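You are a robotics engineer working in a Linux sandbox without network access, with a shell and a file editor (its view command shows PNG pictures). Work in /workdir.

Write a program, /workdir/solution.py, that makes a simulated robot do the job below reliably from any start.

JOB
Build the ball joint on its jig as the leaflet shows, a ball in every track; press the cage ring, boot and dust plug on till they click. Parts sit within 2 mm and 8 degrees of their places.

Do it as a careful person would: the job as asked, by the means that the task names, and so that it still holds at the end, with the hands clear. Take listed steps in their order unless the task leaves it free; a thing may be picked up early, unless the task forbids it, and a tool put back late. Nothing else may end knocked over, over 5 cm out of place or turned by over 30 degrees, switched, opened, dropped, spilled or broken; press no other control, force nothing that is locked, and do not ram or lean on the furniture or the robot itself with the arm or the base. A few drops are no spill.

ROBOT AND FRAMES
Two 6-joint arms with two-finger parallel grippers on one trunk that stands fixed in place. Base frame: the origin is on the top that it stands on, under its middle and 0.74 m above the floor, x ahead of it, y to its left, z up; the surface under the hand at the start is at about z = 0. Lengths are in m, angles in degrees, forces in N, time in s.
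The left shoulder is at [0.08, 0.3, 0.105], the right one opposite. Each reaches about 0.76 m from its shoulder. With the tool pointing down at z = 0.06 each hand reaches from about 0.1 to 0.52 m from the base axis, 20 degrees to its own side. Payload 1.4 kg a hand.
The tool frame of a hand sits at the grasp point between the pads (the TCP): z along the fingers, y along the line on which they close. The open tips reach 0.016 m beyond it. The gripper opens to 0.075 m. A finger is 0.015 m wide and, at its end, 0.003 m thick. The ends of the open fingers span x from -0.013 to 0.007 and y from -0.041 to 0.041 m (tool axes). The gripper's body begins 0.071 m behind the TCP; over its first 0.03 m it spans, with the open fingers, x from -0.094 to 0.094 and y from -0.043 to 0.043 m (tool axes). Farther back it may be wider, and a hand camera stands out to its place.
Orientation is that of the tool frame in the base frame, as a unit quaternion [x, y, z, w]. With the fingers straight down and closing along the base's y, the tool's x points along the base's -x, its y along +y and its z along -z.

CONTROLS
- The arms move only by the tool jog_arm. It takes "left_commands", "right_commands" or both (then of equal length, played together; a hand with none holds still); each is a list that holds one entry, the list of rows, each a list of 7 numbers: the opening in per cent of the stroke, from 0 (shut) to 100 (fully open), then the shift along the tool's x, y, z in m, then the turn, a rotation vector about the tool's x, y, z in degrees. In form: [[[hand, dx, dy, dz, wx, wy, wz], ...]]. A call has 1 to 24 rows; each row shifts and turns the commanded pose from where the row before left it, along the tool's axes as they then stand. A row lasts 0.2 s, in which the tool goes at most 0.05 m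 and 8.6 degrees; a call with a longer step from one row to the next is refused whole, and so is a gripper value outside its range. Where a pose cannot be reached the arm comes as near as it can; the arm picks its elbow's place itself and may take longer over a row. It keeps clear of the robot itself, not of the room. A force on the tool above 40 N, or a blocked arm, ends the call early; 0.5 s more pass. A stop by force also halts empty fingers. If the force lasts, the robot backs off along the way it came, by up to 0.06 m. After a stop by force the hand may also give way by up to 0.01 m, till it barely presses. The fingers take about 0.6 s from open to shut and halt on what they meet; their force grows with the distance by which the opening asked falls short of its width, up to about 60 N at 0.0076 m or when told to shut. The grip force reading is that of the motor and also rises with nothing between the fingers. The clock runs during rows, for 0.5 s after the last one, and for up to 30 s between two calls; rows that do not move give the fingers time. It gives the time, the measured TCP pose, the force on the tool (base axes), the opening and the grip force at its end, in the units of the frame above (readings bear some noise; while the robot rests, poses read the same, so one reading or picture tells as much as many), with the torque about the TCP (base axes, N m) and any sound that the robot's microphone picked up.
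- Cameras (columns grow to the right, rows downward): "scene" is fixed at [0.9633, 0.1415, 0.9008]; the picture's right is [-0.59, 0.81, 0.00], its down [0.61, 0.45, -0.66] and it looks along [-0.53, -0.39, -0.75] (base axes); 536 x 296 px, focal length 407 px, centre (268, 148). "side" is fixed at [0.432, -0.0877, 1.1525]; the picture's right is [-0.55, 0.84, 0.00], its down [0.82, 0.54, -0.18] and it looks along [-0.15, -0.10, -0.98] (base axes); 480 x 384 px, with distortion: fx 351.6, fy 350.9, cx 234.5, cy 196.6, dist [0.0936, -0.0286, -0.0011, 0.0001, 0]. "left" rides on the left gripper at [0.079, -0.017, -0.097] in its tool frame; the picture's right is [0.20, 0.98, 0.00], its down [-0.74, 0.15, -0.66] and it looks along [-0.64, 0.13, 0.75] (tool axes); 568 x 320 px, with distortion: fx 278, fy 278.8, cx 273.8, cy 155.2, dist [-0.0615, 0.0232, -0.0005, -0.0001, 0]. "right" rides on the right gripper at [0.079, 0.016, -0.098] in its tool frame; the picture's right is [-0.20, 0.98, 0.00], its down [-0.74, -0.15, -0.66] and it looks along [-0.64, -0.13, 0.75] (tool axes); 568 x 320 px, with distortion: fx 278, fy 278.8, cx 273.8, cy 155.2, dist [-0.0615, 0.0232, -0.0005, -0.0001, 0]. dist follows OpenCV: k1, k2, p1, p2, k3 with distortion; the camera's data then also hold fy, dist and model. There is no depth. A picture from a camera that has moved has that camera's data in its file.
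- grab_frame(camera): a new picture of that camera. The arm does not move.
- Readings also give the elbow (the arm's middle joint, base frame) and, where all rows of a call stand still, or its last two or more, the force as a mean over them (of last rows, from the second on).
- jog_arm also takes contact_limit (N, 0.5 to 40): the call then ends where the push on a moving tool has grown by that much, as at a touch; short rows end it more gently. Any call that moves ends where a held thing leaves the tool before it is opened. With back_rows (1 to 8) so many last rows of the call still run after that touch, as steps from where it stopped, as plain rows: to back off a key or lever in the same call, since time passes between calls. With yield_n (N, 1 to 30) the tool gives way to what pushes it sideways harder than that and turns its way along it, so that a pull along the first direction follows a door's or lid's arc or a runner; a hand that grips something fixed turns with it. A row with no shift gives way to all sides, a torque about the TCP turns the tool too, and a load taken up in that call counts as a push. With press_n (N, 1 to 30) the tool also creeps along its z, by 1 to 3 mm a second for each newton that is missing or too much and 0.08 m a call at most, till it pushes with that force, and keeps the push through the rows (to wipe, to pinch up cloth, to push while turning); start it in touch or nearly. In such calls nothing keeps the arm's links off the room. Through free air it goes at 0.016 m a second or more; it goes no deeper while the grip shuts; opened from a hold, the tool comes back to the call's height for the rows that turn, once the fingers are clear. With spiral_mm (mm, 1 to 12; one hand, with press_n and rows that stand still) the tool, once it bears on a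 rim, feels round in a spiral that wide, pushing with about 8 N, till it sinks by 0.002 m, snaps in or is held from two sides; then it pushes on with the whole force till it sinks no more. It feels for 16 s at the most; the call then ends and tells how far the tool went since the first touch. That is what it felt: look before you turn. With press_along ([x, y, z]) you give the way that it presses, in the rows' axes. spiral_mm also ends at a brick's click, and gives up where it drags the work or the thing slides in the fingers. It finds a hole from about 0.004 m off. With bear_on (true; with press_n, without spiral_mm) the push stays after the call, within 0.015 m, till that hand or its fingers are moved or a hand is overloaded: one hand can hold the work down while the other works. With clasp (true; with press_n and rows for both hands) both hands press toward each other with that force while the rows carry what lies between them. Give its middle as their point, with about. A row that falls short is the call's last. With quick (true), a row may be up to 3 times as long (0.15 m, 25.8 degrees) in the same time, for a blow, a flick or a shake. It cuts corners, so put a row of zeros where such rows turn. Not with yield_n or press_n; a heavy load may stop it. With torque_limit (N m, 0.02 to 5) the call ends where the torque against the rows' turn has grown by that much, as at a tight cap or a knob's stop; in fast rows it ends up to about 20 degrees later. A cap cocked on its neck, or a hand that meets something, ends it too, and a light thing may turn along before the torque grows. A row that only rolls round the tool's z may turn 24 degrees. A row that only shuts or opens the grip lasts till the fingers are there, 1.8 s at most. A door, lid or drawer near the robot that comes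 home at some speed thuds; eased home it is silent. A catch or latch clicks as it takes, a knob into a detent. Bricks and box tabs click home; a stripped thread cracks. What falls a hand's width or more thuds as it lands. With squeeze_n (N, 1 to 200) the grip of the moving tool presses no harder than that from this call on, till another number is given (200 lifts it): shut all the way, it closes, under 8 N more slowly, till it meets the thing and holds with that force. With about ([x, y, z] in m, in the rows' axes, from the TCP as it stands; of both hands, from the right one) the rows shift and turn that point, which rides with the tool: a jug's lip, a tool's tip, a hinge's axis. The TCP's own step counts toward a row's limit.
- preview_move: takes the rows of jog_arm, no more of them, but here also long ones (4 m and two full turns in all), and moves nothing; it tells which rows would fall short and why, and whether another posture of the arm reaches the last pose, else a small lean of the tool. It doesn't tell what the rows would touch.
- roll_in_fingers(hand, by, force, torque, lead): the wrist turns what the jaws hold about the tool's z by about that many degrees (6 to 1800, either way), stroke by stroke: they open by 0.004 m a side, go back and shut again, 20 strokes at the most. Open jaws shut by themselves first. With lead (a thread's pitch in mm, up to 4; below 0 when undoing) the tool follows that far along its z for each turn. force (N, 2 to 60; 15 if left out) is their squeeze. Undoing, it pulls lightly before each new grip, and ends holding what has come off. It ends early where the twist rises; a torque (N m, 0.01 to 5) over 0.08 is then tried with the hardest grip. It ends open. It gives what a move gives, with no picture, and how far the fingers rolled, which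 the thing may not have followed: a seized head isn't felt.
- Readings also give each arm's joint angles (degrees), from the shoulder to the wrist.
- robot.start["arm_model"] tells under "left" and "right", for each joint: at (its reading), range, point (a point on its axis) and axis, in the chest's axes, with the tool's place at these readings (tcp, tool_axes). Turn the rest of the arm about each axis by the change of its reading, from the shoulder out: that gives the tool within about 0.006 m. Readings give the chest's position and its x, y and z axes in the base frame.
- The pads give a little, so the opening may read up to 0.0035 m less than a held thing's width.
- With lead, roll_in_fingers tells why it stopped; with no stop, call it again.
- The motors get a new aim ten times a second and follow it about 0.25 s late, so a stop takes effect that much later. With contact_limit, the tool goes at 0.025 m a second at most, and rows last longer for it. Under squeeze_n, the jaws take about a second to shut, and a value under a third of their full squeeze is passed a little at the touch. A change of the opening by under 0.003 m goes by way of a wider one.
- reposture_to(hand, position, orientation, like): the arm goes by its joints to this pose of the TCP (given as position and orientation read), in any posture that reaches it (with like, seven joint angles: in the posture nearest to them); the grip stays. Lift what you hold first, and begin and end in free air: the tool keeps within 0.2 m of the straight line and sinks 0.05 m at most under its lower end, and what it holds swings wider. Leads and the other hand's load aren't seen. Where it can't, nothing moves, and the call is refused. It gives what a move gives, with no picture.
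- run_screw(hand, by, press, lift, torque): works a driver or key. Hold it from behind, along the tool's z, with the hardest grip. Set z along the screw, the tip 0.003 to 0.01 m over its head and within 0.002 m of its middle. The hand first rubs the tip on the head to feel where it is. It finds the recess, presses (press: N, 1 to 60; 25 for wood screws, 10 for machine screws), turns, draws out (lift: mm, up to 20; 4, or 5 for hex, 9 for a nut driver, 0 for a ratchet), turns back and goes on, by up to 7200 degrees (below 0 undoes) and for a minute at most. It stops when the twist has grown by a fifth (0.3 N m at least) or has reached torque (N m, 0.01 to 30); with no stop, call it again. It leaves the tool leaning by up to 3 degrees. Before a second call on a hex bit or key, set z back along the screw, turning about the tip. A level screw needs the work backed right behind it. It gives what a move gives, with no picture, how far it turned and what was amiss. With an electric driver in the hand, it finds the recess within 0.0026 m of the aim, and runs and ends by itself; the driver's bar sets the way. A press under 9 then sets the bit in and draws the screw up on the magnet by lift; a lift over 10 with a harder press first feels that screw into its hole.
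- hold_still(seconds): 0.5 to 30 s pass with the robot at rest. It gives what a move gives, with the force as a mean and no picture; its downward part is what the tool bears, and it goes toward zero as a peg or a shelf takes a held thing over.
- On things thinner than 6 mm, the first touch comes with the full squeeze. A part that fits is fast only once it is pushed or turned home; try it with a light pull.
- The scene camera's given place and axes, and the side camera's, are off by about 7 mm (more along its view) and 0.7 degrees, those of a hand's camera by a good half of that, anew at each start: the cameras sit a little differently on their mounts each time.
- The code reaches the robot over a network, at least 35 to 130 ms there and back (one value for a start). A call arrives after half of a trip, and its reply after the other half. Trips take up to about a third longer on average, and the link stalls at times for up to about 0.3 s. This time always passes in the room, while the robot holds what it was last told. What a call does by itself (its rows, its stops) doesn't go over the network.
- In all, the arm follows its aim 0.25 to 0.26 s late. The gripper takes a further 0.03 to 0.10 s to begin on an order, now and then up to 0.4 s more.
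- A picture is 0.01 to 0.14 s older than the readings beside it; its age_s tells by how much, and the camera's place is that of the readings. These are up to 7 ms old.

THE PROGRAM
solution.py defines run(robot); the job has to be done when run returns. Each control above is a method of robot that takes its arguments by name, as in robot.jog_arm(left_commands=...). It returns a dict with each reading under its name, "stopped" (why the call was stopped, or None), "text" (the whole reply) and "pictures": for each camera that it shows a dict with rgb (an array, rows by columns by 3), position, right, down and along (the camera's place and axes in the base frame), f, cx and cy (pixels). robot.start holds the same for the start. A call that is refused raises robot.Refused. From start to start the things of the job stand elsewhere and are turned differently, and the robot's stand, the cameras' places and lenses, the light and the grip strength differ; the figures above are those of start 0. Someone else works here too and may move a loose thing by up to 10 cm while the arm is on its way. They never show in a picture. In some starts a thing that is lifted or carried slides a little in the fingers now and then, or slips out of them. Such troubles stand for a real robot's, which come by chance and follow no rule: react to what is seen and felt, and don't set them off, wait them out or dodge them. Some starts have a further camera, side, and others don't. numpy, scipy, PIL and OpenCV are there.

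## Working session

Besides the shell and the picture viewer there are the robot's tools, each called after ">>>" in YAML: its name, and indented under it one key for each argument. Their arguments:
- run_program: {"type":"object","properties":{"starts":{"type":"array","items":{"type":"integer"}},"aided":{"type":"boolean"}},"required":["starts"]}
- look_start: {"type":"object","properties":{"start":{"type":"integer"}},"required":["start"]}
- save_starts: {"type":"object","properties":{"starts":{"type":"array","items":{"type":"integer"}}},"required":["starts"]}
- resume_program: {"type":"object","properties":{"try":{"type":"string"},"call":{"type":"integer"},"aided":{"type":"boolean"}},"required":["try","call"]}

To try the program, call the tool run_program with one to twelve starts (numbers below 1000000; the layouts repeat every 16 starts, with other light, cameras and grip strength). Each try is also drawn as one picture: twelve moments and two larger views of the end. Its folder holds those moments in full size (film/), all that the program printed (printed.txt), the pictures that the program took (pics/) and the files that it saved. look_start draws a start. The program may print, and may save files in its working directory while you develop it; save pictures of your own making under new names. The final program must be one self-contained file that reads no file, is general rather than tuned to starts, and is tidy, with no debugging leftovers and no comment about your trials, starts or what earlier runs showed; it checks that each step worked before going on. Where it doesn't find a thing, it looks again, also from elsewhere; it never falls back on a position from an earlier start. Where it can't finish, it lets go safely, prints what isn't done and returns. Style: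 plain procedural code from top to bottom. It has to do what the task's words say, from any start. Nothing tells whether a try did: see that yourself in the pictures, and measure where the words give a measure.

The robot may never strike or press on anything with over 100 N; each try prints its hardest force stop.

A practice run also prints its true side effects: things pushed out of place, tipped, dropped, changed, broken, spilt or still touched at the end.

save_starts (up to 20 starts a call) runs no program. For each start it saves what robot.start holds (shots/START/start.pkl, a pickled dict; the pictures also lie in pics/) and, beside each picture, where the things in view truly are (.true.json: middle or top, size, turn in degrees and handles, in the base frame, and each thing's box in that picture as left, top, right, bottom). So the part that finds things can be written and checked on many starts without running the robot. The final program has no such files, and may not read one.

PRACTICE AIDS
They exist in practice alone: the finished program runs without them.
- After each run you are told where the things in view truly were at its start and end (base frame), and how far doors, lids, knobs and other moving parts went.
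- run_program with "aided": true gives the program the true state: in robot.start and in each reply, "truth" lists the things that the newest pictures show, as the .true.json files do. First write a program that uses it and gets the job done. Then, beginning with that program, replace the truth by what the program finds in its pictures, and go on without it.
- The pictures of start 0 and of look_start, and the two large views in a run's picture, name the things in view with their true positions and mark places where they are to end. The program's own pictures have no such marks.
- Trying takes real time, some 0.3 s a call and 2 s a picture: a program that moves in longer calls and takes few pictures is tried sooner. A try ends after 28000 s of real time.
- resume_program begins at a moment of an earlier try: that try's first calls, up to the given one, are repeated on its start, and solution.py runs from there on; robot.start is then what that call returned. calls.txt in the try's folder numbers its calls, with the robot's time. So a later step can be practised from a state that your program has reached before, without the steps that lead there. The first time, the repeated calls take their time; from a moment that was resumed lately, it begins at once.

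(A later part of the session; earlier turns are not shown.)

```bash
cd /workdir; cat src/p09*.py
```

```text
# ---------------------------------------------------------------- telling things from the bench

def hues(view):
    """Per pixel: how green, how blue against red, and how bright it is, on a log scale."""
    red, green, blue = cv2.split(np.log(cv2.GaussianBlur(view["rgb"].astype(np.float32), (0, 0), 1.3) + 4))
    return np.dstack([green - (red + blue) / 2, blue - red, green])


def mark_bare(job, view):
    """Mark the pixels that show bare bench, by the hue that prevails in front of the jig."""
    view["hues"] = hues(view)
    pixels = project(view, job["front spots"])
    pixels = pixels[in_picture(view, pixels)]
    samples = job[view["hand"]].setdefault("bench samples", [])
    samples += list(sample(view["hues"], pixels[sample(np.uint8(view["fingers"]), pixels) == 0]))
    table = np.array(samples[-1500:]).reshape(-1, 3)
    bench = np.median(table, 0)
    for reach in (3, 1.5, 1):
        bench = np.median(table[np.linalg.norm((table - bench)[:, :2] / [0.015, 0.03], axis=1) < reach + 1], 0)
    view["hues"] -= np.float32(bench)
    calm = cv2.GaussianBlur(view["energy"], (0, 0), 1.0) < 30
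    view["bare"] = (np.linalg.norm(view["hues"][..., :2] / [0.018, 0.04], axis=2) < 1) & (view["hues"][..., 2] > -0.8) & calm & ~view["fingers"]


def chart_view(job, view):
    """Enter the bare bench of a view in the chart; behind the jig only where it is seen from the front."""
    chart, eye = job["chart"], view["camera"][:3, 3]
    offsets = chart["local"] - apply(inverse(jig_pose(job)), eye)
    bare = cv2.erode(np.uint8(view["bare"]), np.ones((3, 3)), borderValue=0)
    frontal = (chart["local"][..., 0] < LEAFLET_LINE) | (offsets[..., 0] > 0.8 * abs(offsets[..., 1]))
    seen = sample(bare, project(view, apply(jig_pose(job), chart["local"])), cv2.INTER_NEAREST) > 0
    chart["bare"] |= seen & frontal & (np.linalg.norm(offsets, axis=2) < 0.6)


# ---------------------------------------------------------------- spotting parts
#
# A thing on the bench carries a merit, which tells how sure it is that the thing is there.

RIMS = {"outer race": [(39.5, 25.6), (39.5, 0)], "ball cage": [(27.85, 0), (23.7, 2.7)],
        "inner race": [(15.15, 33), (8.8, 33), (22.35, 19.6)], "cage ring": [(27.6, 11), (23.8, 11), (27.6, 0)],
        "boot": [(43.3, 0), (43.3, 7), (15.6, 69), (11.1, 69)], "dust plug": [(14.85, 11), (7.4, 28.6)]}
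LEAST_SCORE = {"outer race": 0.5, "ball cage": 0.55, "inner race": 0.4, "cage ring": 0.62, "boot": 0.52, "dust plug": 0.5}
BALL, PLATE = 7.5 * MM, 10 * MM


def rim_matches(view, kinds):
    """Places on the bench at which the picture shows circles like those of these kinds of part."""
    cell, layers, found = 0.002, {}, []
    corner = view["camera"][:2, 3] + view["camera"][:2, 2] * 0.3 - 0.45
    image = np.dstack([view["tones"], view["energy"] / (view["energy"] + 16) * ~view["fingers"]])
    x, y = np.meshgrid(*[np.arange(-25, 26) * cell / MM] * 2, indexing="ij")
    waves = np.cos(2 * np.arctan2(y, x)), np.sin(2 * np.arctan2(y, x))
    for kind in kinds:
        total = 0
        for radius, z in RIMS[kind]:
            if z not in layers:
                flat = bird_view(view, image, corner, (450, 450), z * MM, cell)
                gx, gy = cv2.Sobel(flat[..., :3], -1, 0, 1), cv2.Sobel(flat[..., :3], -1, 1, 0)
                weight = flat[..., 3] / ((gx * gx + gy * gy).sum(2) + 1)
                layers[z] = (gx * gx - gy * gy).sum(2) * weight, 2 * (gx * gy).sum(2) * weight
            band = np.exp(-((np.hypot(x, y) - radius) / 1.8) ** 2)
            for layer, wave in zip(layers[z], waves):
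                total = total + cv2.filter2D(layer, -1, np.float32(band * wave / band.sum())) / len(RIMS[kind])
        found += [(kind, corner + peak * cell) for peak in peaks(total, 3, 11) if total[tuple(peak)] > 0.15]
    return found


def part_merit(view, kind, fit):
    """Above 0 if a fit is good enough, and in the right colours, to be such a part."""
    if fit is None or fit["points"] < 45:
        return -1.0
    green, blue, _ = sample(view["hues"], project(view, apply(fit["pose"], fit["edges"][:, :3]))).T
    if kind == "dust plug":
        coloured = np.median(green) < -0.12
    elif kind == "boot":
        coloured = np.percentile(blue, 15) < -0.2
    elif kind == "cage ring" or kind == "ball cage":
        coloured = np.median(green) > -0.12 and np.median(blue) < 0.15
    else:
        coloured = np.median(green) > -0.12 and abs(np.median(blue)) < 0.2
    return fit["score"] - LEAST_SCORE[kind] if coloured else -1.0


def ball_cues(view, middles):
    """What speaks for and against a ball with its middle at each point of a grid."""
    pixels, toward = np.float32(project(view, middles)), middles - view["camera"][:3, 3]
    across = np.cross(toward, [1e-6, 0, 1])
    right, up = (np.float32(project(view, middles + BALL * axis / np.linalg.norm(axis, axis=-1, keepdims=True)) - pixels)
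                 for axis in (across, np.cross(across, toward)))
    outward = [right * np.float32(np.cos(a)) + up * np.float32(np.sin(a)) for a in np.arange(16) * np.pi / 8]

    def ring(image, size):
        return sum(sample(image, pixels + size * way) for way in outward) / len(outward)

    outlined = 0
    for way, tangent in zip(outward, outward[4:] + outward[:4]):
        u, v = np.moveaxis(tangent, -1, 0)
        outlined = outlined + (sample(view["grain"], pixels + way) * np.dstack([v * v - u * u, -2 * u * v])).sum(2) / (u * u + v * v + 1e-9)
    green, blue, light = cv2.split(view["hues"])
    bench, plate = np.exp(-(green / 0.03) ** 2 - (blue / 0.07) ** 2), np.clip((blue - 0.3) * 3, 0, 1)
    busy = view["energy"] / (view["energy"] + 30)
    return np.dstack([outlined / len(outward), ring(bench, 1.7), ring(plate, 1.7), ring(plate, 0.7), ring(busy, 0.55),
                      ring(np.clip((light - 0.25) * 5, 0, 1), 0.75), np.tanh(ring(light, 0.3)) ** 2, np.ones(pixels.shape[:2])])


def ball_odds(view, middles):
    """Log odds for a ball at each point of a grid."""
    return ball_cues(view, middles) @ [14.0, 7.0, 3.5, -15.0, 6.5, -6.5, -8.0, -13.5]


def over_plate(job, points):
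    return (abs(apply(inverse(jig_pose(job)), points)[..., :2]) < [0.056, 0.062]).all(-1)


def spot_balls(job, view):
    """Places and log odds of what looks like a ball and is no other known thing."""
    height, width = view["rgb"].shape[:2]
    pixels, eye = np.dstack(np.meshgrid(np.arange(width), np.arange(height))), view["camera"][:3, 3]
    low, high = on_level(view, pixels, BALL), on_level(view, pixels, BALL + PLATE)
    middles = np.where(over_plate(job, high)[:, None], high, low).reshape(height, width, 3)
    usable = (np.linalg.norm(middles - eye, axis=2) < 0.55) & in_picture(view, pixels, 10)
    usable &= cv2.dilate(np.uint8(view["fingers"]), np.ones((9, 9))) == 0
    odds = ball_odds(view, middles)
    cells = tuple(peaks((odds + 2) * usable, 12, 13).T)
    points, odds = middles[cells], odds[cells]
    for thing in job["things"]:
        if thing["kind"] != "ball":
            size = 0.044 if thing["kind"] == "jig" else SHAPES[thing["kind"]]["radius"] + (thing["place"] == "bench") * 8 * MM
            apart = (np.linalg.norm((points - thing["pose"][:3, 3])[:, :2], axis=1) > size) & ~behind_thing(points, eye, thing)
            points, odds = points[apart], odds[apart]
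    return zip(points, odds)


def forget(job, thing):
    job["things"] = [other for other in job["things"] if other is not thing]


def on_bench(job, kind=None):
    return [thing for thing in job["things"] if thing["place"] == "bench" and kind in (None, thing["kind"])]


def near(job, pose, distance):
    return [thing for thing in on_bench(job) if np.linalg.norm((thing["pose"] - pose)[:2, 3]) < distance]


def on_leaflet(job, view, pose, radius):
    """Whether something seen behind the jig has no bare bench round it, and so is only a picture."""
    pixels = project(view, apply(pose, circle(radius / MM + 14, 0)[:, :3] * MM))
    return (inverse(jig_pose(job)) @ pose)[0, 3] > LEAFLET_LINE and sample(np.float32(view["bare"]), pixels).mean() < 0.25


def enter_parts(job, view):
    """Enter the parts that a view shows; where two claim the same place, the better fit stays."""
    used = [thing["kind"] for thing in job["things"] if thing["place"] != "bench"]
    for kind, place in rim_matches(view, [kind for kind in RIMS if kind not in used]):
        pose = shift(*place)
        distance = np.linalg.norm(pose[:3, 3] - view["camera"][:3, 3])
        if distance > 0.6 or over_plate(job, pose[:3, 3]) or on_leaflet(job, view, pose, SHAPES[kind]["radius"]):
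            continue
        fit = locate(view, {"kind": kind, "pose": pose}, spread((3, 3, 3), (1, 1, 6)), job["things"][:1], variants=headings(kind, 10 * DEG))
        merit = part_merit(view, kind, fit)
        if merit > 0:
            merit *= min(1.0, fit["points"] / len(SHAPES[kind]["edges"]) * 2.5)
            rivals = near(job, pose, SHAPES[kind]["radius"] + 8 * MM)
            if all(rival["kind"] == "ball" or rival["score"] + rival["merit"] < fit["score"] + merit for rival in rivals):
                for rival in rivals:
                    forget(job, rival)
                part = {"kind": kind, "place": "bench", "merit": merit, "score": fit["score"]}
                job["things"].append(set_pose(job, part, upright(fit["pose"], 0.0)))


def enter_balls(job, view):
    """Enter the balls that a view shows, and doubt those that it should show and does not."""
    eye, missed = view["camera"][:3, 3], on_bench(job, "ball")
    for middle, odds in spot_balls(job, view):
        pose, merit = shift(*middle) @ shift(z=-BALL), min(odds + 1.5, 5) / 20
        known = [ball for ball in near(job, pose, 0.02) if ball["kind"] == "ball"]
        if not known and merit > 0 and not on_leaflet(job, view, pose, BALL):
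            job["things"].append(set_pose(job, {"kind": "ball", "place": "bench", "merit": merit}, pose))
        elif known and any(known[0] is ball for ball in missed):
            if merit > 0.1:
                set_pose(job, known[0], shift(*(known[0]["pose"] + pose)[:3, 3] / 2))
            known[0]["merit"] = min(known[0]["merit"] + merit, 0.5)
            missed = [ball for ball in missed if ball is not known[0]]
    for ball in missed:
        rim = ball["pose"][:3, 3] + np.array([(-14, 0, 8), (14, 0, 8), (0, -14, 8), (0, 14, 8)]) * MM
        if np.linalg.norm(rim[0] - eye) < 0.45 and in_sight(view, rim, [thing for thing in job["things"] if thing is not ball]).all():
            ball["merit"] -= 0.1
        if ball["merit"] <= 0:
            forget(job, ball)


# ---------------------------------------------------------------- searching the bench

SURE = 0.12


def start_search(job):
    """Spots on the bench, each with the chance that a part lies there unseen."""
    x, y = (grid.ravel() for grid in np.meshgrid(np.arange(-0.4, 0.33, 0.03), np.arange(-0.6, 0.61, 0.03)))
    spots = apply(jig_pose(job), np.c_[x, y, 0 * x])
    within = np.min([np.linalg.norm(spots - shoulder(hand), axis=1) for hand in SIDE], 0) < 0.72
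    job["spots"] = spots[within]
    job["front spots"] = spots[(abs(x + 0.04) < 0.2) & (abs(y) < 0.45) & (np.hypot(x, y) > 0.09)]
    job["doubt"] = (np.exp(-(np.hypot(x, y) / 0.36) ** 2) * np.where((x > LEAFLET_LINE) | (x < -0.3), 0.4, 1))[within]


def insight(job, hand, postures):
    """The chance that each posture's picture reveals a ball on each spot."""
    seen, distances, steepness = sightings(job, hand, postures, job["spots"])
    return seen * np.interp(distances, [0.3, 0.45, 0.65], [0.85, 0.55, 0.0]) * np.interp(steepness, [0.25, 0.55], [0.3, 1])


def observe(job, view):
    """Take in all that a view shows of the bench."""
    refresh(job)
    mark_bare(job, view)
    chart_view(job, view)
    enter_parts(job, view)
    enter_balls(job, view)
    chart_obstacles(job)
    job["doubt"] = job["doubt"] * (1 - insight(job, view["hand"], view["joints"][None])[0])


def make_ready(job, hand):
    """Correct an arm's readings before its first use, and take in what its camera saw meanwhile."""
    if "calibrated" not in job[hand]:
        for view in calibrate(job, hand):
            observe(job, view)


def park(job, hand):
    """Draw an arm in and up, away from the jig and from the other arm."""
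    arm = job[hand]
    wake(job, hand)
    places = tool_pose(hand, arm["bank"])[:, :3, 3]
    away = np.minimum(np.linalg.norm(places - jig_pose(job)[:3, 3], axis=1), 0.32) + 0.5 * np.minimum(places[:, 1] * SIDE[hand], 0.45)
    merits = 1 + away + np.minimum(places[:, 2], 0.15) - np.maximum(np.linalg.norm(places - shoulder(hand), axis=1), 0.22)
    arm["parked"] = go_to_best(job, hand, arm["bank"], merits - 0.02 * abs(arm["bank"] - true_joints(job, hand)).max(1))


def take_turn(job, hand, postures=None):
    """Make way for an arm: the other one is parked if it has been used or is near these postures."""
    other = OTHER[hand]
    in_the_way = postures is not None and gaps(job, hand, postures, STROKE)[:, 2].min() < 0.03
    if not job[other].get("parked") and (in_the_way or "calibrated" in job[other]):
        park(job, other)
    job[hand]["parked"] = False
    make_ready(job, hand)


def search_once(job, hands):
    """Look at the bench from where most is to be learnt."""
    choices = []
    for hand in hands:
        wake(job, hand)
        bank = job[hand]["bank"]
        merits = insight(job, hand, bank) @ job["doubt"] / (1 + 0.08 * abs(bank - true_joints(job, hand)).max(1))
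        choices.append((merits.max() * (1 if "calibrated" in job[hand] else 0.4), hand, merits))
    for _, hand, merits in sorted(choices, key=lambda choice: -choice[0]):
        take_turn(job, hand)
        set_grip(job, hand, NEARLY_SHUT)
        if go_to_best(job, hand, job[hand]["bank"], merits):
            observe(job, look(job, hand))
            return
    raise Trouble("no arm can get to a place to look from")


def suspect(job, place, reach):
    """Parts may lie unseen round a place."""
    job["doubt"] = job["doubt"] + 2 * np.exp(-(np.linalg.norm((job["spots"] - place)[:, :2], axis=1) / reach) ** 2)


def missing(job):
    """The kinds of which too few have been found."""
    sure = [thing["kind"] for thing in job["things"] if thing["place"] != "bench" or thing["merit"] > SURE * (thing["kind"] == "ball")]
    return [kind for kind in RIMS if kind not in sure] + ["ball"] * (6 - sure.count("ball"))
```

```bash
cd /workdir; cat src/p10*.py src/p11*.py
```

```text
# ---------------------------------------------------------------- choosing how to hold a part
#
# Per kind: height of the finger tips above the part's foot and width between the pads (mm),
# and the pitches of the tool that will do (degrees).

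GRIPS = {"outer race": (10.0, 11.4, range(0, 41, 5)), "ball cage": (8.0, 55.7, range(-10, 46, 5)),
         "inner race": (22.5, 30.3, range(-10, 46, 5)), "ball": (2.5, 15.0, range(-30, 46, 5)),
         "cage ring": (4.5, 55.2, range(-10, 46, 5)), "boot": (52.0, 31.2, range(-10, 51, 5)),
         "dust plug": (15.5, 14.8, range(-10, 46, 5))}
SPARE = 7 * MM


def grasps(kind):
    """Tool poses in a part's frame: (families, headings, 4, 4). A family differs only by the part's symmetry."""
    height, _, pitches = GRIPS[kind]
    depth = 0.45 * (SHAPES[kind]["height"] / MM - height)
    around = turn("z", np.pi / 2 + np.arange(0, 360, 60 if kind in ("outer race", "ball cage") else 15) * DEG)
    families = []
    for aside in (-33.8, 33.8) if kind == "outer race" else (0.0,):
        for pitch in np.array(pitches) * DEG:
            back = depth * (np.tan(min(41 * DEG - pitch, 50 * DEG)) - np.tan(pitch)) / 2 * (kind != "ball")
            tip = np.array([-back, aside, height + 6.6 * abs(np.sin(pitch)) * (0.6 if kind == "ball" else 1)]) * MM
            families.append(around @ shift(*tip) @ pointing(0, pitch) @ shift(0.7 * MM, 0, -TIP))
    return np.array(families)


def open_width(kind):
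    return GRIPS[kind][1] * MM + 2 * SPARE


def pose_costs(job, hand, poses, rise, opening, skip=()):
    """How awkward it is to come down to each tool pose from that far above; infinite where it cannot be done."""
    flat = poses.reshape(-1, 4, 4)
    joints = joints_for(hand, np.array([shift(z=rise * part) @ flat for part in (0, 0.3, 1)]))
    room, costs = joint_room(joints).min(0), np.full(len(flat), np.inf)
    fine = room > 3 * DEG
    if fine.any():
        apart = np.array([gaps(job, hand, level[fine], opening, skip=skip) for level in joints])
        clutter, solid = apart[..., 0].min(0), apart[..., 3:].min((0, 2))
        reach = np.linalg.norm(flat[fine, :2, 3] - shoulder(hand)[:2], axis=1)
        costs[fine] = ((np.arccos(-flat[fine, 2, 2]) / (25 * DEG)) ** 2 + 6 * DEG / room[fine] + (reach / 0.45) ** 2
                       + np.clip((0.008 - clutter) / 0.01, 0, 3) + np.where(solid > -0.7 * MM, 3 * MM / (solid.clip(0) + 2 * MM), np.inf)
                       + 3 * (apart[..., 3:5].min((0, 2)) < 0.02) + 0.5 * (joints[0, fine, 5] / np.pi) ** 2)
    return costs.reshape(poses.shape[:-2])


def pick_rise(thing):
    """How far above its grasp the tool first stops to look."""
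    foot, kind = thing["pose"][2, 3], thing["kind"]
    return max(SHAPES[kind]["height"] + 0.02, CLUTTER + 0.015 - foot) - GRIPS[kind][0] * MM


def pick_costs(job, hand, thing):
    return pose_costs(job, hand, thing["pose"] @ grasps(thing["kind"]), pick_rise(thing), open_width(thing["kind"]), [thing])


# ---------------------------------------------------------------- where parts go
#
# Per kind, heights of the part's foot on the jig (mm): where it sits, where it begins to meet
# the work, and where it passes over it.

HEIGHTS = {"outer race": (19.8, 25.0, 58.0), "ball cage": (25.0, 45.8, 58.0), "inner race": (25.0, 49.0, 58.0),
           "ball": (28.0, 45.8, 68.0), "cage ring": (42.8, 45.8, 68.0), "boot": (41.4, 49.0, 70.0),
           "dust plug": (98.8, 109.0, 120.0)}
TRACK_RADIUS, RACE_TOP = 27.5 * MM, 45.8 * MM


def mounted(job, kind=None):
    return [thing for thing in job["things"] if thing["place"] == "jig" and kind in (None, thing["kind"])]


def free_seats(job, kind):
    """Where such a part's foot belongs, relative to the jig, at the height 0."""
    base = upright(mounted(job, "outer race")[0]["from_jig"], 0.0) if mounted(job, "outer race") else np.eye(4)
    if kind == "ball":
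        seats = base @ turn("z", (np.arange(6) + 0.5) * SIXTH) @ shift(TRACK_RADIUS)
        return [seat for seat in seats if all(np.linalg.norm((ball["from_jig"] - seat)[:2, 3]) > 0.01 for ball in mounted(job, "ball"))]
    if kind == "dust plug":
        return [upright(mounted(job, "boot")[0]["from_jig"], 0.0)]
    return [np.eye(4) if kind == "inner race" else base]


def release_height(kind, holds):
    """How low the part's foot gets before the finger tips, at these tool poses in its frame, come near the outer race."""
    corners = np.array([(x, y * GRIPS[kind][1] / 2, TIP / MM, 1 / MM) for x in (-7.3, 6) for y in (-1, 1)]) * MM
    tips = (holds[..., 2, :] @ corners.T).min(-1)
    return np.maximum(HEIGHTS[kind][0] * MM, (RACE_TOP + 1.2 * MM - tips) * (kind != "outer race"))


def seat_costs(job, hand, kind, seat, holds):
    """Costs of letting a part go over a seat, for tool poses given in the part's frame."""
    poses, loose = jig_pose(job) @ seat @ holds, release_height(kind, holds)
    poses[..., 2, 3] += loose
    return pose_costs(job, hand, poses, HEIGHTS[kind][2] * MM - loose.min(), GRIPS[kind][1] * MM + 6 * MM)


def family_costs(kind, costs):
    """The cost of each family of grasps at its best heading; a ball can be turned any way in the air."""
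    return np.full(len(costs), costs.min()) if kind == "ball" else costs.min(1)


def hand_costs(job, hand):
    """It takes time to bring the other arm into play."""
    return 2.0 if "calibrated" not in job[hand] else 0.7 if job[hand].get("parked") else 0.0


def to_jig_costs(job, hand, kind):
    return np.min([family_costs(kind, seat_costs(job, hand, kind, seat, grasps(kind))) for seat in free_seats(job, kind)], 0)


def free_spots(job, kind):
    """Poses on bare bench with room all round for such a part."""
    room = job["chart"]["distances"][..., 0][chart_cells(job, job["spots"])]
    for thing in standing(job):
        room = np.minimum(room, np.linalg.norm(job["spots"] - thing["pose"][:3, 3], axis=1) - SHAPES[thing["kind"]]["radius"])
    return [shift(*spot) for spot in job["spots"][room > SHAPES[kind]["radius"] + 0.03]]


def plan_move(job, thing):
    """The hand and grasp with which to take a thing, and a spot on the bench if it must change hands or grasp there."""
    kind, plans = thing["kind"], []
    taking = {hand: pick_costs(job, hand, thing) + hand_costs(job, hand) for hand in SIDE}
    onward = {hand: to_jig_costs(job, hand, kind) for hand in SIDE}

    def consider(hand, costs, spot=None):
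        best = np.unravel_index(costs.argmin(), costs.shape)
        plans.append((costs[best], hand, grasps(kind)[best], spot))

    for hand in SIDE:
        consider(hand, taking[hand] + onward[hand][:, None])
    if min(plan[0] for plan in plans) > 16:
        for hand in [hand for hand in SIDE if np.isfinite(taking[hand]).any()]:
            for second in [second for second in SIDE if np.isfinite(onward[second]).any()]:
                def stretch(spot):
                    return sum((np.linalg.norm(spot[:2, 3] - shoulder(side)[:2]) - 0.3) ** 2 for side in (hand, second))
                for spot in sorted(free_spots(job, kind), key=stretch)[:4]:
                    there = {side: pick_costs(job, side, dict(thing, pose=spot)) for side in (hand, second)}
                    later = (there[second] + onward[second][:, None]).min() + 3
                    consider(hand, taking[hand] + family_costs(kind, there[hand])[:, None] + later, spot)
    best = min(plans, key=lambda plan: plan[0])
    return best[1:] if np.isfinite(best[0]) else None


# ---------------------------------------------------------------- taking a part

def others_than(job, thing):
    return [other for other in job["things"] if other is not thing and other.get("merit", 1) > SURE * (other["kind"] == "ball")]


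def relocate_ball(job, view, ball, reach):
    """Find a ball near where it is thought to be, on the bench or on a plate."""
    steps = np.arange(-reach, reach, 0.7 * MM)
    around = ball["pose"][:3, 3] + np.dstack([*np.meshgrid(steps, steps), np.full((len(steps),) * 2, BALL)])
    pixels, best = project(view, around), (-np.inf,)
    for foot in (0.0, PLATE):
        middles = on_level(view, pixels, foot + BALL).reshape(around.shape)
        odds = ball_odds(view, middles) - 20 * (over_plate(job, middles) & (foot == 0)) - 1.5 * (foot != ball["pose"][2, 3].round(2))
        best = max(best, (odds.max(), *middles.reshape(-1, 3)[odds.argmax()]))
    fit = locate(view, dict(ball, pose=shift(*best[1:]) @ shift(z=-BALL)), spread((1, 1, 1), 0.01), others_than(job, ball))
    note(job, "ball %.1f" % best[0], view, fit)
    if best[0] < -1.5 or fit is None:
        return False
    middle = on_level(view, project(view, apply(fit["pose"], [[0, 0, BALL]])), best[3])[0]
    set_pose(job, ball, shift(*middle) @ shift(z=-BALL))
    return True


def relocate(job, view, thing, reach):
    """Find a thing anew within that reach of its place, and correct the arm's height by it."""
    refresh(job)
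    mark_bare(job, view)
    kind, others = thing["kind"], others_than(job, thing)
    if kind == "ball":
        return relocate_ball(job, view, thing, reach)
    variants = headings(kind, 7.5 * DEG) if reach > 8 * MM else None
    fit = locate(view, thing, spread((reach / MM / 2.5, reach / MM / 2.5, 3), (0.7, 0.7, 4)), others, variants=variants)
    note(job, kind, view, fit)
    if part_merit(view, kind, fit) <= 0:
        return False
    in_camera, level = inverse(view["camera"]) @ fit["pose"], upright(fit["pose"], 0.0)
    learn(job, view, fit, seen_by(job, view["hand"], lambda state: level), spread((40, 40, 0.6), (0.5, 0.5, 30)))
    refresh(job)
    fit = locate(view, dict(thing, pose=upright(view["camera"] @ in_camera, 0.0)), spread((1.5, 1.5, 0.3), (0.15, 0.15, 2)), others)
    if fit is None:
        return False
    set_pose(job, thing, upright(fit["pose"], 0.0) if SHAPES[kind]["period"] else shift(*fit["pose"][:2, 3]) @ turn("z", yaw_of(thing["pose"])))
    return True


def go_straight(job, hand, pose, pace, push=None):
    path = straight_path(hand, true_tool(job, hand), pose)
    if joint_room(path).min() < 0:
        raise Mishap("a pose is out of the %s arm's reach" % hand)
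    follow(job, hand, path, pace, push)
    refresh(job)


def lift(job, hand, rise):
    """Lift the tool straight up by that much, or as far as the arm reaches."""
    path = straight_path(hand, true_tool(job, hand), shift(z=rise) @ true_tool(job, hand))
    path = path[np.cumprod(joint_room(path) > 0.5 * DEG) > 0]
    if len(path) and rise > 0:
        follow(job, hand, path, SLOW)
    refresh(job)


def holds(job, hand, kind):
    """Whether the fingers stand as far apart as that part is wide."""
    return -4.0 < job[hand]["opening"] / MM - GRIPS[kind][1] < 2.5


def check_held(job, hand, view):
    """Find how a held part sits in the fingers. A ball's outline is too faint for that; its width must do."""
    thing = job[hand]["held"]
    refresh(job)
    if not holds(job, hand, thing["kind"]):
        raise Mishap("the %s is not between the fingers" % thing["kind"])
    if thing["kind"] == "ball":
        note(job, "held ball", view, {"pose": thing["pose"], "edges": seen_edges(view, thing), "score": 0, "points": 0})
        return
    to_thing = adjoint(inverse(thing["in_tool"]) @ shift(z=TIP / 2))
    for size in (1, 3):
        doubt = to_thing @ spread((1.5 * size, 0.3, 1.5 * size), (0.4 * size, 1.5 * size, 1.5 * size)) @ to_thing.T
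        fit = locate(view, thing, doubt)
        note(job, "held " + thing["kind"], view, fit)
        if fit is not None and fit["score"] > LEAST_SCORE[thing["kind"]] - 0.05:
            thing["in_tool"] = inverse(view["tool"]) @ fit["pose"]
            refresh(job)
            return
    raise Mishap("the %s cannot be made out in the fingers" % thing["kind"])


def find_anew(job, hand, thing, reach):
    """Look at a thing once more. If it is gone from its place, the bench round there has to be searched."""
    view = look(job, hand)
    if not relocate(job, view, thing, reach):
        forget(job, thing)
        observe(job, view)
        suspect(job, thing["pose"][:3, 3], 0.1)
        raise Mishap("the %s is not where it was seen" % thing["kind"])
    chart_view(job, view)
    chart_obstacles(job)


def choose_thing(job, kind):
    """The surest thing of a kind that can be taken, and the plan for it; the bench is searched till there is one."""
    for searches in range(30):
        sure = [thing for thing in on_bench(job, kind) if thing["merit"] > (SURE if kind == "ball" else 0.06) * (searches < 8)]
        for thing in sorted(sure, key=lambda thing: np.linalg.norm(thing["from_jig"][:2, 3]) * (kind == "ball") - 3 * min(thing["merit"], 0.3)):
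            plan = plan_move(job, thing)
            if plan is not None:
                return thing, plan
            suspect(job, thing["pose"][:3, 3], 0.08 / (1 + searches))
        search_once(job, SIDE if searches > 2 else [hand for hand in SIDE if "calibrated" in job[hand]])
    raise Trouble("no %s was found within reach" % kind)


def take(job, kind):
    """Take a part off the bench. Gives the hand, and a spot on the bench if the part must be passed on there."""
    for _ in range(4):
        thing, (hand, grasp, spot) = choose_thing(job, kind)
        planned = thing["from_jig"]
        if "calibrated" not in job[hand]:
            take_turn(job, hand, joints_for(hand, thing["pose"] @ grasp)[None])
            continue
        above = joints_for(hand, shift(z=pick_rise(thing)) @ thing["pose"] @ grasp)
        take_turn(job, hand, np.array([above, joints_for(hand, thing["pose"] @ grasp)]))
        set_grip(job, hand, open_width(kind))
        if not travel(job, hand, above):
            thing["merit"] /= 2
            suspect(job, thing["pose"][:3, 3], 0.1)
            raise Mishap("there is no clear way to the %s" % kind)
        find_anew(job, hand, thing, 0.022)
        moved = inverse(planned) @ thing["from_jig"]
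        if np.linalg.norm(moved[:3, 3]) < 0.014 and abs(yaw_of(moved)) < 12 * DEG:
            break
    else:
        raise Mishap("the %s does not stay in its place" % kind)
    low = max(SHAPES[kind]["height"] + 5 * MM - GRIPS[kind][0] * MM, 0.015)
    go_straight(job, hand, shift(z=low) @ thing["pose"] @ grasp, GENTLE)
    find_anew(job, hand, thing, 6 * MM)
    go_straight(job, hand, thing["pose"] @ grasp, SLOW, push=0)
    find_anew(job, hand, thing, 4 * MM)
    miss = (true_tool(job, hand) - thing["pose"] @ grasp)[:3, 3]
    if np.linalg.norm(miss) > 6 * MM:
        raise Mishap("the fingers did not get down round the %s" % kind)
    settle(job, hand, thing["pose"] @ grasp, 1.3 * MM, 2)
    set_grip(job, hand, 0.0)
    if not holds(job, hand, kind):
        set_grip(job, hand, open_width(kind))
        raise Mishap("the fingers missed the %s" % kind)
    in_tool, measured = inverse(grasp), inverse(true_tool(job, hand)) @ thing["pose"]
    in_tool[[0, 2], 3] = measured[[0, 2], 3]
    thing.update(place="hand", hand=hand, in_tool=in_tool, borne=True)
    job[hand]["held"] = thing
    lift(job, hand, 0.015)
    check_held(job, hand, look(job, hand))
    lift(job, hand, CLUTTER + MARGIN - thing["pose"][2, 3])
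    return hand, spot
```

```bash
cd /workdir; cat src/p12*.py src/p13*.py; cat solution.py; cat dev2.py; cat show.py; cat build.sh ed.py
```

```text
# ---------------------------------------------------------------- putting a part in its place

SNAPPING = ("cage ring", "boot", "dust plug")
TOLERANCES = {"inner race": 1.3 * MM, "ball": 1.5 * MM, "outer race": 0.8 * MM}


def easiest_hold(job, hand, places, costs_at):
    """The place, turned within the held part's symmetry, that is easiest to reach; None if none can be."""
    thing = job[hand]["held"]
    kind, turns = thing["kind"], turn("z", np.arange(0, 2 * np.pi - 1e-6, SHAPES[thing["kind"]]["period"] or 15 * DEG))
    holds_ = turns @ inverse(thing["in_tool"])
    if kind == "ball":
        holds_ = grasps(kind).reshape(-1, 4, 4)
        holds_[:, :3, 3] = [0, 0, BALL] - holds_[:, :3, :3] @ apply(thing["in_tool"], [0, 0, BALL])
    costs = np.array([costs_at(place, holds_) for place in places])
    if not np.isfinite(costs).any():
        return None
    which, how = np.unravel_index(costs.argmin(), costs.shape)
    if kind == "ball":
        thing["in_tool"] = inverse(holds_[how])
        return places[which]
    return places[which] @ turns[how]


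def tool_for(job, hand, seat, height):
    """The tool's pose with the held part's foot that high over a seat, which is given relative to the jig."""
    return jig_pose(job) @ seat @ shift(z=height) @ inverse(job[hand]["held"]["in_tool"])


def off_seat(job, hand, seat):
    """The held part's pose relative to its seat."""
    return inverse(jig_pose(job) @ seat) @ true_tool(job, hand) @ job[hand]["held"]["in_tool"]


def carry(job, hand, seat, height):
    goal = joints_for(hand, tool_for(job, hand, seat, height))
    take_turn(job, hand, goal[None])
    if joint_room(goal) < 0 or not travel(job, hand, goal, GENTLE):
        raise Mishap("there is no clear way for the %s" % job[hand]["held"]["kind"])


def let_go(job, hand, place, pose, rise):
    """Take the load off the arm, open the fingers a little and lift them away."""
    thing = job[hand]["held"]
    go_straight(job, hand, true_tool(job, hand), SLOW, push=0)
    set_grip(job, hand, GRIPS[thing["kind"]][1] * MM + 6 * MM)
    job[hand]["held"], thing["place"] = None, place
    set_pose(job, thing, pose)
    lift(job, hand, rise)
    chart_obstacles(job)


def set_down(job, hand, spot=None):
    """Put the held part on a free spot of the bench."""
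    thing, here = job[hand]["held"], true_tool(job, hand)[:3, 3]
    kind, over = thing["kind"], CLUTTER + MARGIN
    spots = [spot] if spot is not None else sorted(free_spots(job, kind), key=lambda spot: np.linalg.norm(spot[:3, 3] - here))[:8]
    spot = easiest_hold(job, hand, spots, lambda spot, holds_: pose_costs(job, hand, spot @ holds_, over, open_width(kind)))
    if spot is None:
        raise Trouble("there is no room to set the %s down" % kind)
    seat = inverse(jig_pose(job)) @ spot
    carry(job, hand, seat, over)
    go_straight(job, hand, tool_for(job, hand, seat, 4 * MM), SLOW)
    thing["borne"] = False
    go_straight(job, hand, tool_for(job, hand, seat, -1.5 * MM), SLOW, push=0)
    let_go(job, hand, "bench", spot, pick_rise(dict(thing, pose=spot)))


def check_both(job, hand):
    """Measure the held part and the jig in one picture."""
    view = look(job, hand)
    check_held(job, hand, view)
    return check_jig(job, hand, view)


def line_up(job, hand, seat, height, tolerance):
    """Bring the held part over its seat, looking at both, till it is within the tolerance."""
    for _ in range(4):
        go_straight(job, hand, tool_for(job, hand, seat, height), SLOW)
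        settle(job, hand, tool_for(job, hand, seat, height), tolerance)
        seen = check_both(job, hand)
        off = off_seat(job, hand, seat)
        note(job, "off %s %.1f tilt %.1f" % (off[:3, 3] / MM, yaw_of(off) / DEG, tilt_of(off) / DEG), None, None)
        if seen and np.linalg.norm(off[:2, 3]) < 1.4 * tolerance and tilt_of(off) < 1.5 * DEG:
            return
    if not seen:
        raise Mishap("the jig cannot be made out")


def feel_round(job, hand, seat, radius):
    """Bear lightly on the rim and slide the part round in a small circle, twisting it to and fro."""
    height, keyed = off_seat(job, hand, seat)[2, 3], SHAPES[job[hand]["held"]["kind"]]["period"] > 0
    angles = np.linspace(0, 2 * np.pi, 13)
    seats = [seat @ shift(radius * np.cos(a), radius * np.sin(a)) @ turn("z", keyed * radius / 0.03 * np.sin(2 * a)) for a in angles]
    path = joints_for(hand, np.array([tool_for(job, hand, place, height) for place in seats + [seat]]))
    if joint_room(path).min() < 0:
        raise Mishap("a pose is out of the %s arm's reach" % hand)
    follow(job, hand, path, SLOW / 3, push=3.0)


def lower_in(job, hand, seat, height, entered):
    """Lower the held part to a height, feeling round till its foot is below the height entered."""
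    go_straight(job, hand, tool_for(job, hand, seat, height), SLOW / 2, push=0)
    for radius in (0.0, 1.0 * MM, 1.8 * MM, 2.6 * MM):
        if radius:
            feel_round(job, hand, seat, radius)
            go_straight(job, hand, tool_for(job, hand, seat, max(height, off_seat(job, hand, seat)[2, 3] - 3 * MM)), SLOW, push=0)
        check_both(job, hand)
        off = off_seat(job, hand, seat)
        note(job, "down %s %.1f tilt %.1f of %.1f %s" % (off[:3, 3] / MM, yaw_of(off) / DEG, tilt_of(off) / DEG, height / MM, job["heard"]), None, None)
        if off[2, 3] < entered or "snap" in job["heard"]:
            return
    raise Mishap("the %s does not go in" % job[hand]["held"]["kind"])


def press_home(job, hand, seat, sits):
    """Press harder step by step till the part is heard to snap in."""
    for force in (5.0, 9.0, 14.0, 20.0, 26.0):
        if "snap" in job["heard"]:
            break
        go_straight(job, hand, tool_for(job, hand, seat, sits), SLOW, push=force)
        note(job, "press %.0f %s %s" % (force, off_seat(job, hand, seat)[:3, 3] / MM, job["heard"]), None, None)
    if "snap" not in job["heard"]:
        raise Mishap("the %s did not click" % job[hand]["held"]["kind"])


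def mount_part(job, hand):
    """Carry the held part to the jig and put it in its place."""
    thing = job[hand]["held"]
    kind = thing["kind"]
    sits, meets, over = np.array(HEIGHTS[kind]) * MM
    seat = easiest_hold(job, hand, free_seats(job, kind), lambda seat, holds_: seat_costs(job, hand, kind, seat, holds_))
    if seat is None:
        set_down(job, hand)
        raise Mishap("the %s has to be taken anew" % kind)
    carry(job, hand, seat, over)
    check_both(job, hand)
    settle(job, hand, tool_for(job, hand, seat, over), 2 * MM)
    line_up(job, hand, seat, meets + 3 * MM, TOLERANCES.get(kind, 0.6 * MM))
    job["heard"], loose = "", release_height(kind, inverse(thing["in_tool"]))
    if kind == "ball":
        go_straight(job, hand, tool_for(job, hand, seat, loose), SLOW, push=0)
    elif kind in SNAPPING:
        lower_in(job, hand, seat, max(sits, meets - 6 * MM), max(sits + 1.5 * MM, meets - 2.5 * MM))
        press_home(job, hand, seat, sits)
    else:
        lower_in(job, hand, seat, loose - (loose == sits) * MM, loose + 1.7 * MM)
    thing["borne"] = False
    let_go(job, hand, "jig", jig_pose(job) @ seat @ shift(z=sits), over - loose)
    check_mounted(job, hand, thing)


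def check_mounted(job, hand, thing):
    view = look(job, hand)
    check_jig(job, hand, view)
    fit = locate(view, thing, spread((1, 1, 2), (1, 1, 3)), others_than(job, thing))
    note(job, "mounted " + thing["kind"], view, fit)
    if fit is not None:
        off = inverse(thing["pose"]) @ fit["pose"]
        note(job, "   seated %s %.1f tilt %.1f" % (off[:3, 3] / MM, yaw_of(off) / DEG, tilt_of(off) / DEG), None, None)


# ---------------------------------------------------------------- the job

ORDER = ["outer race", "ball cage", "inner race"] + ["ball"] * 6 + ["cage ring", "boot", "dust plug"]


def recover(job):
    """After a mishap: note what has slipped out of the fingers, and lift the working hand clear."""
    for hand in [hand for hand in SIDE if "calibrated" in job[hand] and not job[hand]["parked"]]:
        send_commands(job, hand, [], SLOW, rest=3)
        thing, tool = job[hand]["held"], true_tool(job, hand)
        if thing is not None and not holds(job, hand, thing["kind"]):
            job[hand]["held"] = None
            forget(job, thing)
            suspect(job, tool[:3, 3], 0.2 if thing["kind"] == "ball" else 0.1)
        lowest = thing["pose"][2, 3] if job[hand]["held"] else tool[2, 3] - TIP
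        work = max(part["pose"][2, 3] + SHAPES[part["kind"]]["height"] for part in mounted(job))
        lift(job, hand, (work if over_plate(job, tool[:3, 3]) else CLUTTER) + MARGIN - lowest)


def fit_part(job, kind):
    """Get one part into its place, trying again after each mishap."""
    failures = 0
    for _ in range(14):
        try:
            hand = next((hand for hand in SIDE if job[hand]["held"]), None)
            if hand is not None and failures % 3 == 0:
                set_down(job, hand)
                hand = None
            if hand is None:
                hand, spot = take(job, kind)
                failures = 0
                if spot is not None:
                    set_down(job, hand, spot)
                    continue
            mount_part(job, hand)
            return
        except Mishap as mishap:
            print("trying again:", mishap)
            failures += 1
            recover(job)
    raise Trouble("the %s could not be fitted" % kind)


def prepare(job):
    """Find the jig, correct the nearer arm by it, and look the bench over."""
    start_filter(job)
    start_arms(job)
    hand = find_jig(job)
    start_chart(job)
    start_search(job)
    take_turn(job, hand)
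    for _ in range(6):
        if missing(job):
            search_once(job, [hand])


def stand_clear(job):
    """Set down what is still held and draw the arms that have worked back from the jig."""
    for hand in SIDE:
        if job[hand]["held"] is not None:
            set_down(job, hand)
        if "calibrated" in job[hand] and not job[hand]["parked"]:
            park(job, hand)


def run(robot):
    job = {"robot": robot, "things": [], "heard": "", "dice": np.random.default_rng(1)}
    left = list(ORDER)
    try:
        prepare(job)
        while left:
            fit_part(job, left[0])
            del left[0]
        print("the ball joint is built")
    except (Trouble, robot.Refused) as trouble:
        print("stopped: %s. Not fitted: %s" % (trouble, ", ".join(left)))
    try:
        stand_clear(job)
    except (Trouble, robot.Refused) as trouble:
        print("the arms could not be drawn back:", trouble)
import sys; sys.path.insert(0,'/workdir')
from main import *
import dev2
def body(job):
    prepare(job); print('missing',missing(job))
    for kind in ORDER:
        job['snap'](kind); fit_part(job,kind)
    job['snap']('end'); stand_clear(job); print('DONE'); print('DONE',file=sys.__stdout__)
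def run(robot): dev2.wrap_run(robot,body)
"""dev run wrapper: logging, notes, pickled job for resuming"""
import sys,pickle,traceback,time,numpy as np,main as M,dev
from main import *
NAME={'steel ball':'ball','rubber boot':'boot'}
def wrap_run(robot,body,resume=None):
    R=dev.Proxy(robot); notes=[]; sys.stdout=open('out.txt','w',buffering=1); snaps={}
    if resume:
        src,n=resume; job=pickle.load(open('/workdir/runs/%s/snaps.pkl'%src,'rb'))[n]; job=pickle.loads(job); base=n
    else: job={'heard':'','things':[],'dice':np.random.default_rng(1)}; base=0
    def truth(kind,pose):
        T=[t for t in (R.truth or []) if NAME.get(t['name'],t['name'])==kind]
        if not T: return ''
        c=apply(pose,[0,0,SHAPES[kind]['height']/2]); t=min(T,key=lambda t:np.linalg.norm(t['centre']-c))
        return 'TRUE c %s d %s yaw %.1f tilt %s'%(np.array(t['centre'])/MM,(c-t['centre'])/MM,wrap(t['yaw']+30,60),t['tilt'])
    def note(what,view=None,fit=None):
        k=what.replace('held ','').replace('mounted ','').split(' ')[0:2]; kind=next((x for x in (' '.join(k),k[0]) if x in SHAPES),None)
        print(base+len(R.log),'#%d'%len(notes) if view else '',what,'' if fit is None else '%.2f %d %s y%.1f t%.1f %s'%(fit['score'],fit['points'],fit['pose'][:3,3]/MM,wrap(yaw_of(fit['pose'])/DEG,60),tilt_of(fit['pose'])/DEG,truth(kind,fit['pose']) if kind else ''))
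        if view: notes.append((what,dev.slim(view),fit))
    def snap(label):
        n=base+len(R.log); snaps[n]=pickle.dumps({k:v for k,v in job.items() if k not in('robot','note','snap')}); print('SNAP',n,label,'clock',R.log[-1][2].get('clock') if R.log else None)
    job.update(robot=R,note=note,snap=snap)
    try: body(job)
    except Exception: traceback.print_exc(file=sys.stdout); print(traceback.format_exc()[-300:],file=sys.__stdout__)
    finally:
        pickle.dump(snaps,open('snaps.pkl','wb')); pickle.dump(notes,open('notes.pkl','wb'))
        R.log=[(n,k,{a:b for a,b in r.items() if a!='pictures'}) for n,k,r in R.log]; R.save()
"""show.py RUN ids... : overlay montage of notes (crop with c=)"""
import sys,pickle,glob,cv2,numpy as np,main as M,dev
d=glob.glob('/workdir/runs/%s*'%sys.argv[1])[0]; N=pickle.load(open(d+'/notes.pkl','rb')); ims=[]; o=dict(a.split('=') for a in sys.argv[2:] if '=' in a)
for a in [a for a in sys.argv[2:] if '=' not in a]:
    what,v,fit=N[int(a.rstrip('r'))]; im=dev.overlay(v,what,None if a.endswith('r') else fit,M)
    if 'full' not in o:
        c=(M.project(v,M.apply(v['tool'],[0,0,.03]))*2); c=np.array([1136,640])-c; r=int(o.get('r',200)); im=cv2.getRectSubPix(im,(2*r,2*r),(float(c[0]),float(c[1])))
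        im=cv2.resize(im,(int(o.get('s',400)),)*2,interpolation=cv2.INTER_AREA if 2*r>int(o.get('s',400)) else cv2.INTER_CUBIC)
    else: im=cv2.resize(im,None,fx=float(o['full']),fy=float(o['full']),interpolation=cv2.INTER_AREA)
    cv2.putText(im,a+' '+what[:22],(3,14),0,.5,(255,255,0),1); ims.append(im)
n=int(o.get('n',4 if 'full' not in o else 2)); n=min(n,len(ims)); ims+=[ims[0]*0]*(-len(ims)%n)
cv2.imwrite('/workdir/tmp/m1.png',np.vstack([np.hstack(ims[i:i+n]) for i in range(0,len(ims),n)])[...,::-1])
#!/bin/bash
cd /workdir; cat src/p[0-9]*.py | sed -e :a -e '/^\n*$/{$d;N;ba' -e '}' > main.py; python3 -c "import ast;ast.parse(open('/workdir/main.py').read())"
def sub(p,*pairs):
    p='/workdir/src/'+p if '/' not in p else p
    s=open(p).read()
    for a,b in pairs:
        assert s.count(a)==1,(p,a,s.count(a))
        s=s.replace(a,b)
    open(p,'w').write(s)
```

```bash
cd /workdir; cat dev.py; ls runs | tail -8; for s in 0 3; do echo == $s; head -70 runs/015_start$s/out.txt | cut -c1-220; done
```

```text
"""Development helpers: logging proxy and truth access."""
import pickle, time, sys, zlib, numpy as np
np.set_printoptions(suppress=True, precision=2, linewidth=220)
class Proxy:
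    def __init__(s, robot):
        s.robot, s.start, s.Refused, s.log, s.truth = robot, robot.start, robot.Refused, [], robot.start.get('truth')
    def __getattr__(s, name):
        f = getattr(s.robot, name)
        def call(**kw):
            r = f(**kw)
            s.log.append((name, kw, {k: v for k, v in r.items() if k != 'arm_model'}))
            if r.get('truth') is not None: s.truth = r['truth']
            return r
        return call
    def save(s, name='log.pkl', extra=None):
        pickle.dump(dict(start=s.start, log=s.log, extra=extra), open(name, 'wb'))
def overlay(view, what, fit, M):
    import cv2
    im = view['rgb'].copy(); k = 2
    im = cv2.resize((255 * (im / 255.) ** .8).astype('uint8'), None, fx=k, fy=k, interpolation=cv2.INTER_CUBIC)
    if fit is not None and 'edges' in fit:
        for q in (M.project(view, M.apply(fit['pose'], fit['edges'][:, :3])) + .5) * k - .5:
            cv2.circle(im, (int(q[0] * 8), int(q[1] * 8)), 6, (255, 0, 0), -1, cv2.LINE_AA, 3)
    return im[::-1, ::-1].copy()
def slim(view):
    return {k: v for k, v in view.items() if k not in ('tones', 'energy', 'grain')}
def fat(v, M):
    w = M.make_view(dict(rgb=v['rgb'], f=v['lens'][0, 0], fy=v['lens'][1, 1], cx=v['lens'][0, 2], cy=v['lens'][1, 2], dist=v['distortion']), v['camera'])
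    w.update(v); return w
011_start7
012_start7
013_start7
014_start7
015_start0
015_start14
015_start3
015_start6
== 0
6 #0 recognise 0.64 0.71 551 [317.9  -24.32 -13.59] y-28.5 t3.3 
6 #1 jig 0.71 553 [318.06 -23.76 -14.01] y-28.5 t3.2 
8 #2 jig 0.84 566 [330.86  -9.4    4.34] y-27.5 t1.1 
10 #3 jig 0.82 568 [338.06  -9.44   0.2 ] y-28.8 t0.3 
12 #4 jig 0.74 524 [338.58 -14.19  -4.4 ] y-28.9 t0.7 
14 #5 jig 0.82 512 [338.12  -7.23   1.25] y-29.0 t1.0 
16 #6 jig 0.71 545 [339.56 -12.19  -2.52] y-29.2 t0.4 
missing []
SNAP 19 outer race clock None
22 #7 outer race 0.58 382 [187.8  -20.06   1.86] y-1.0 t0.5 TRUE c [179. -26.  13.] d [8.78 5.83 1.86] yaw -2.0 tilt 0
24 #8 outer race 0.60 370 [186.58 -20.39  -0.4 ] y-1.0 t0.3 TRUE c [179. -26.  13.] d [ 7.58  5.53 -0.4 ] yaw -2.0 tilt 0
26 #9 outer race 0.62 346 [187.24 -20.61  -0.46] y-0.9 t0.4 TRUE c [179. -26.  13.] d [ 8.21  5.3  -0.46] yaw -2.0 tilt 0
trying again: the outer race is not between the fingers
Traceback (most recent call last):
  File "/workdir/main.py", line 1976, in fit_part
    hand, spot = take(job, kind)
                 ~~~~^^^^^^^^^^^
  File "/workdir/main.py", line 1780, in take
    check_held(job, hand, look(job, hand))
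    ~~~~~~~~~~^^^^^^^^^^^^^^^^^^^^^^^^^^^^
  File "/workdir/main.py", line 1700, in check_held
    raise Mishap("the %s is not between the fingers" % thing["kind"])
main.Mishap: the outer race is not between the fingers

During handling of the above exception, another exception occurred:

Traceback (most recent call last):
  File "/workdir/dev2.py", line 22, in wrap_run
    try: body(job)
         ~~~~^^^^^
  File "solution.py", line 7, in body
    job['snap'](kind); fit_part(job,kind)
                       ~~~~~~~~^^^^^^^^^^
  File "/workdir/main.py", line 1986, in fit_part
    recover(job)
    ~~~~~~~^^^^^
  File "/workdir/main.py", line 1955, in recover
    send_commands(job, hand, [], SLOW, rest=3)
    ~~~~~~~~~~~~~^^^^^^^^^^^^^^^^^^^^^^^^^^^^^
  File "/workdir/main.py", line 787, in send_commands
    raise Mishap("the %s arm was stopped (%s)" % (hand, reply["stopped"] or "out of reach"))
main.Mishap: the right arm was stopped (stopped in row 2 (right hand): the held thing left the tool; the commanded pose is now the measured one)
== 3
6 #0 recognise 1.00 0.86 568 [184.55 227.03  -1.34] y16.6 t3.5 
6 #1 jig 0.86 568 [184.52 227.01  -1.41] y16.6 t3.5 
8 #2 jig 0.81 567 [159.36 208.02  -7.14] y17.8 t1.1 
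10 #3 jig 0.82 568 [160.69 225.1   -1.62] y15.5 t0.2 
12 #4 jig 0.80 566 [157.96 221.16  -2.45] y15.4 t0.7 
14 #5 jig 0.84 563 [158.32 224.71   1.21] y15.6 t0.4 
16 #6 jig 0.77 553 [160.66 225.52  -0.93] y15.5 t0.3 
missing []
SNAP 19 outer race clock None
22 #7 outer race 0.68 381 [107.07  49.61  -2.55] y18.3 t0.6 TRUE c [121.  47.  13.] d [-13.8    2.64  -2.56] yaw 18.0 tilt 0
24 #8 outer race 0.69 362 [106.95  49.26  -0.41] y18.2 t0.4 TRUE c [121.  47.  13.] d [-13.97   2.29  -0.41] yaw 18.0 tilt 0
26 #9 outer race 0.66 343 [106.99  49.57   0.  ] y18.2 t0.5 TRUE c [121.  47.  13.] d [-13.94   2.65   0.  ] yaw 18.0 tilt 0
29 #10 held outer race 0.69 309 [108.57  50.82  13.94] y17.8 t0.3 TRUE c [121.  48.  28.] d [-12.42   2.74  -1.06] yaw 17.0 tilt 1
34 #11 held outer race 0.77 309 [161.54 222.91  58.18] y15.8 t0.3 TRUE c [177. 220.  72.] d [-15.47   2.84  -0.82] yaw 15.0 tilt 0
34 #12 jig 0.81 291 [159.2  223.69  -2.07] y15.4 t0.3 
40 #13 held outer race 0.75 310 [160.66 223.78  28.3 ] y15.4 t0.1 TRUE c [176. 220.  41.] d [-15.37   3.78   0.3 ] yaw 15.0 tilt 1
40 #14 jig 0.72 284 [159.48 224.4   -0.4 ] y15.5 t0.2 
40  off [ 0.26  1.2  28.68] -0.0 tilt 0.3 
47 #15 held outer race 0.76 309 [159.08 224.06  27.43] y15.8 t0.3 TRUE c [174. 220.  39.] d [-14.84   4.08   1.43] yaw 15.0 tilt 0
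47 #16 jig 0.72 287 [159.69 223.64   0.23] y15.5 t0.1 
47  off [-0.21 -0.74 27.22] 0.3 tilt 0.3 
49 #17 held outer race 0.71 309 [159.48 224.37  20.9 ] y15.3 t0.6 TRUE c [175. 221.  33.] d [-15.47   3.24   0.9 ] yaw 15.0 tilt 0
49 #18 jig 0.74 281 [159.66 222.95  -0.06] y15.2 t0.1 
49  down [-1.22 -0.56 20.94] 0.0 tilt 0.7 of 18.8  
53 #19 jig 0.71 656 [159.28 224.34  -0.98] y15.3 t0.3 
53 #20 mounted outer race 0.71 367 [159.96 223.96  20.2 ] y15.3 t0.5 TRUE c [175. 221.  33.] d [-15.     2.85   0.2 ] yaw 15.0 tilt 0
53     seated [-0.41 -0.12  0.4 ] -0.0 tilt 0.5 
SNAP 53 ball cage clock None
trying again: the left arm was stopped (out of reach)
trying again: the left arm was stopped (out of reach)
trying again: the left arm was stopped (out of reach)
trying again: the left arm was stopped (out of reach)
trying again: the left arm was stopped (out of reach)
trying again: the left arm was stopped (out of reach)
trying again: the left arm was stopped (out of reach)
trying again: the left arm was stopped (out of reach)
trying again: the left arm was stopped (out of reach)
trying again: the left arm was stopped (out of reach)
trying again: the left arm was stopped (out of reach)
trying again: the left arm was stopped (out of reach)
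trying again: the left arm was stopped (out of reach)
trying again: the left arm was stopped (out of reach)
Traceback (most recent call last):
  File "/workdir/dev2.py", line 22, in wrap_run
    try: body(job)
         ~~~~^^^^^
  File "solution.py", line 7, in body
    job['snap'](kind); fit_part(job,kind)
                       ~~~~~~~~^^^^^^^^^^
  File "/workdir/main.py", line 1987, in fit_part
    raise Trouble("the %s could not be fitted" % kind)
main.Trouble: the ball cage could not be fitted
```

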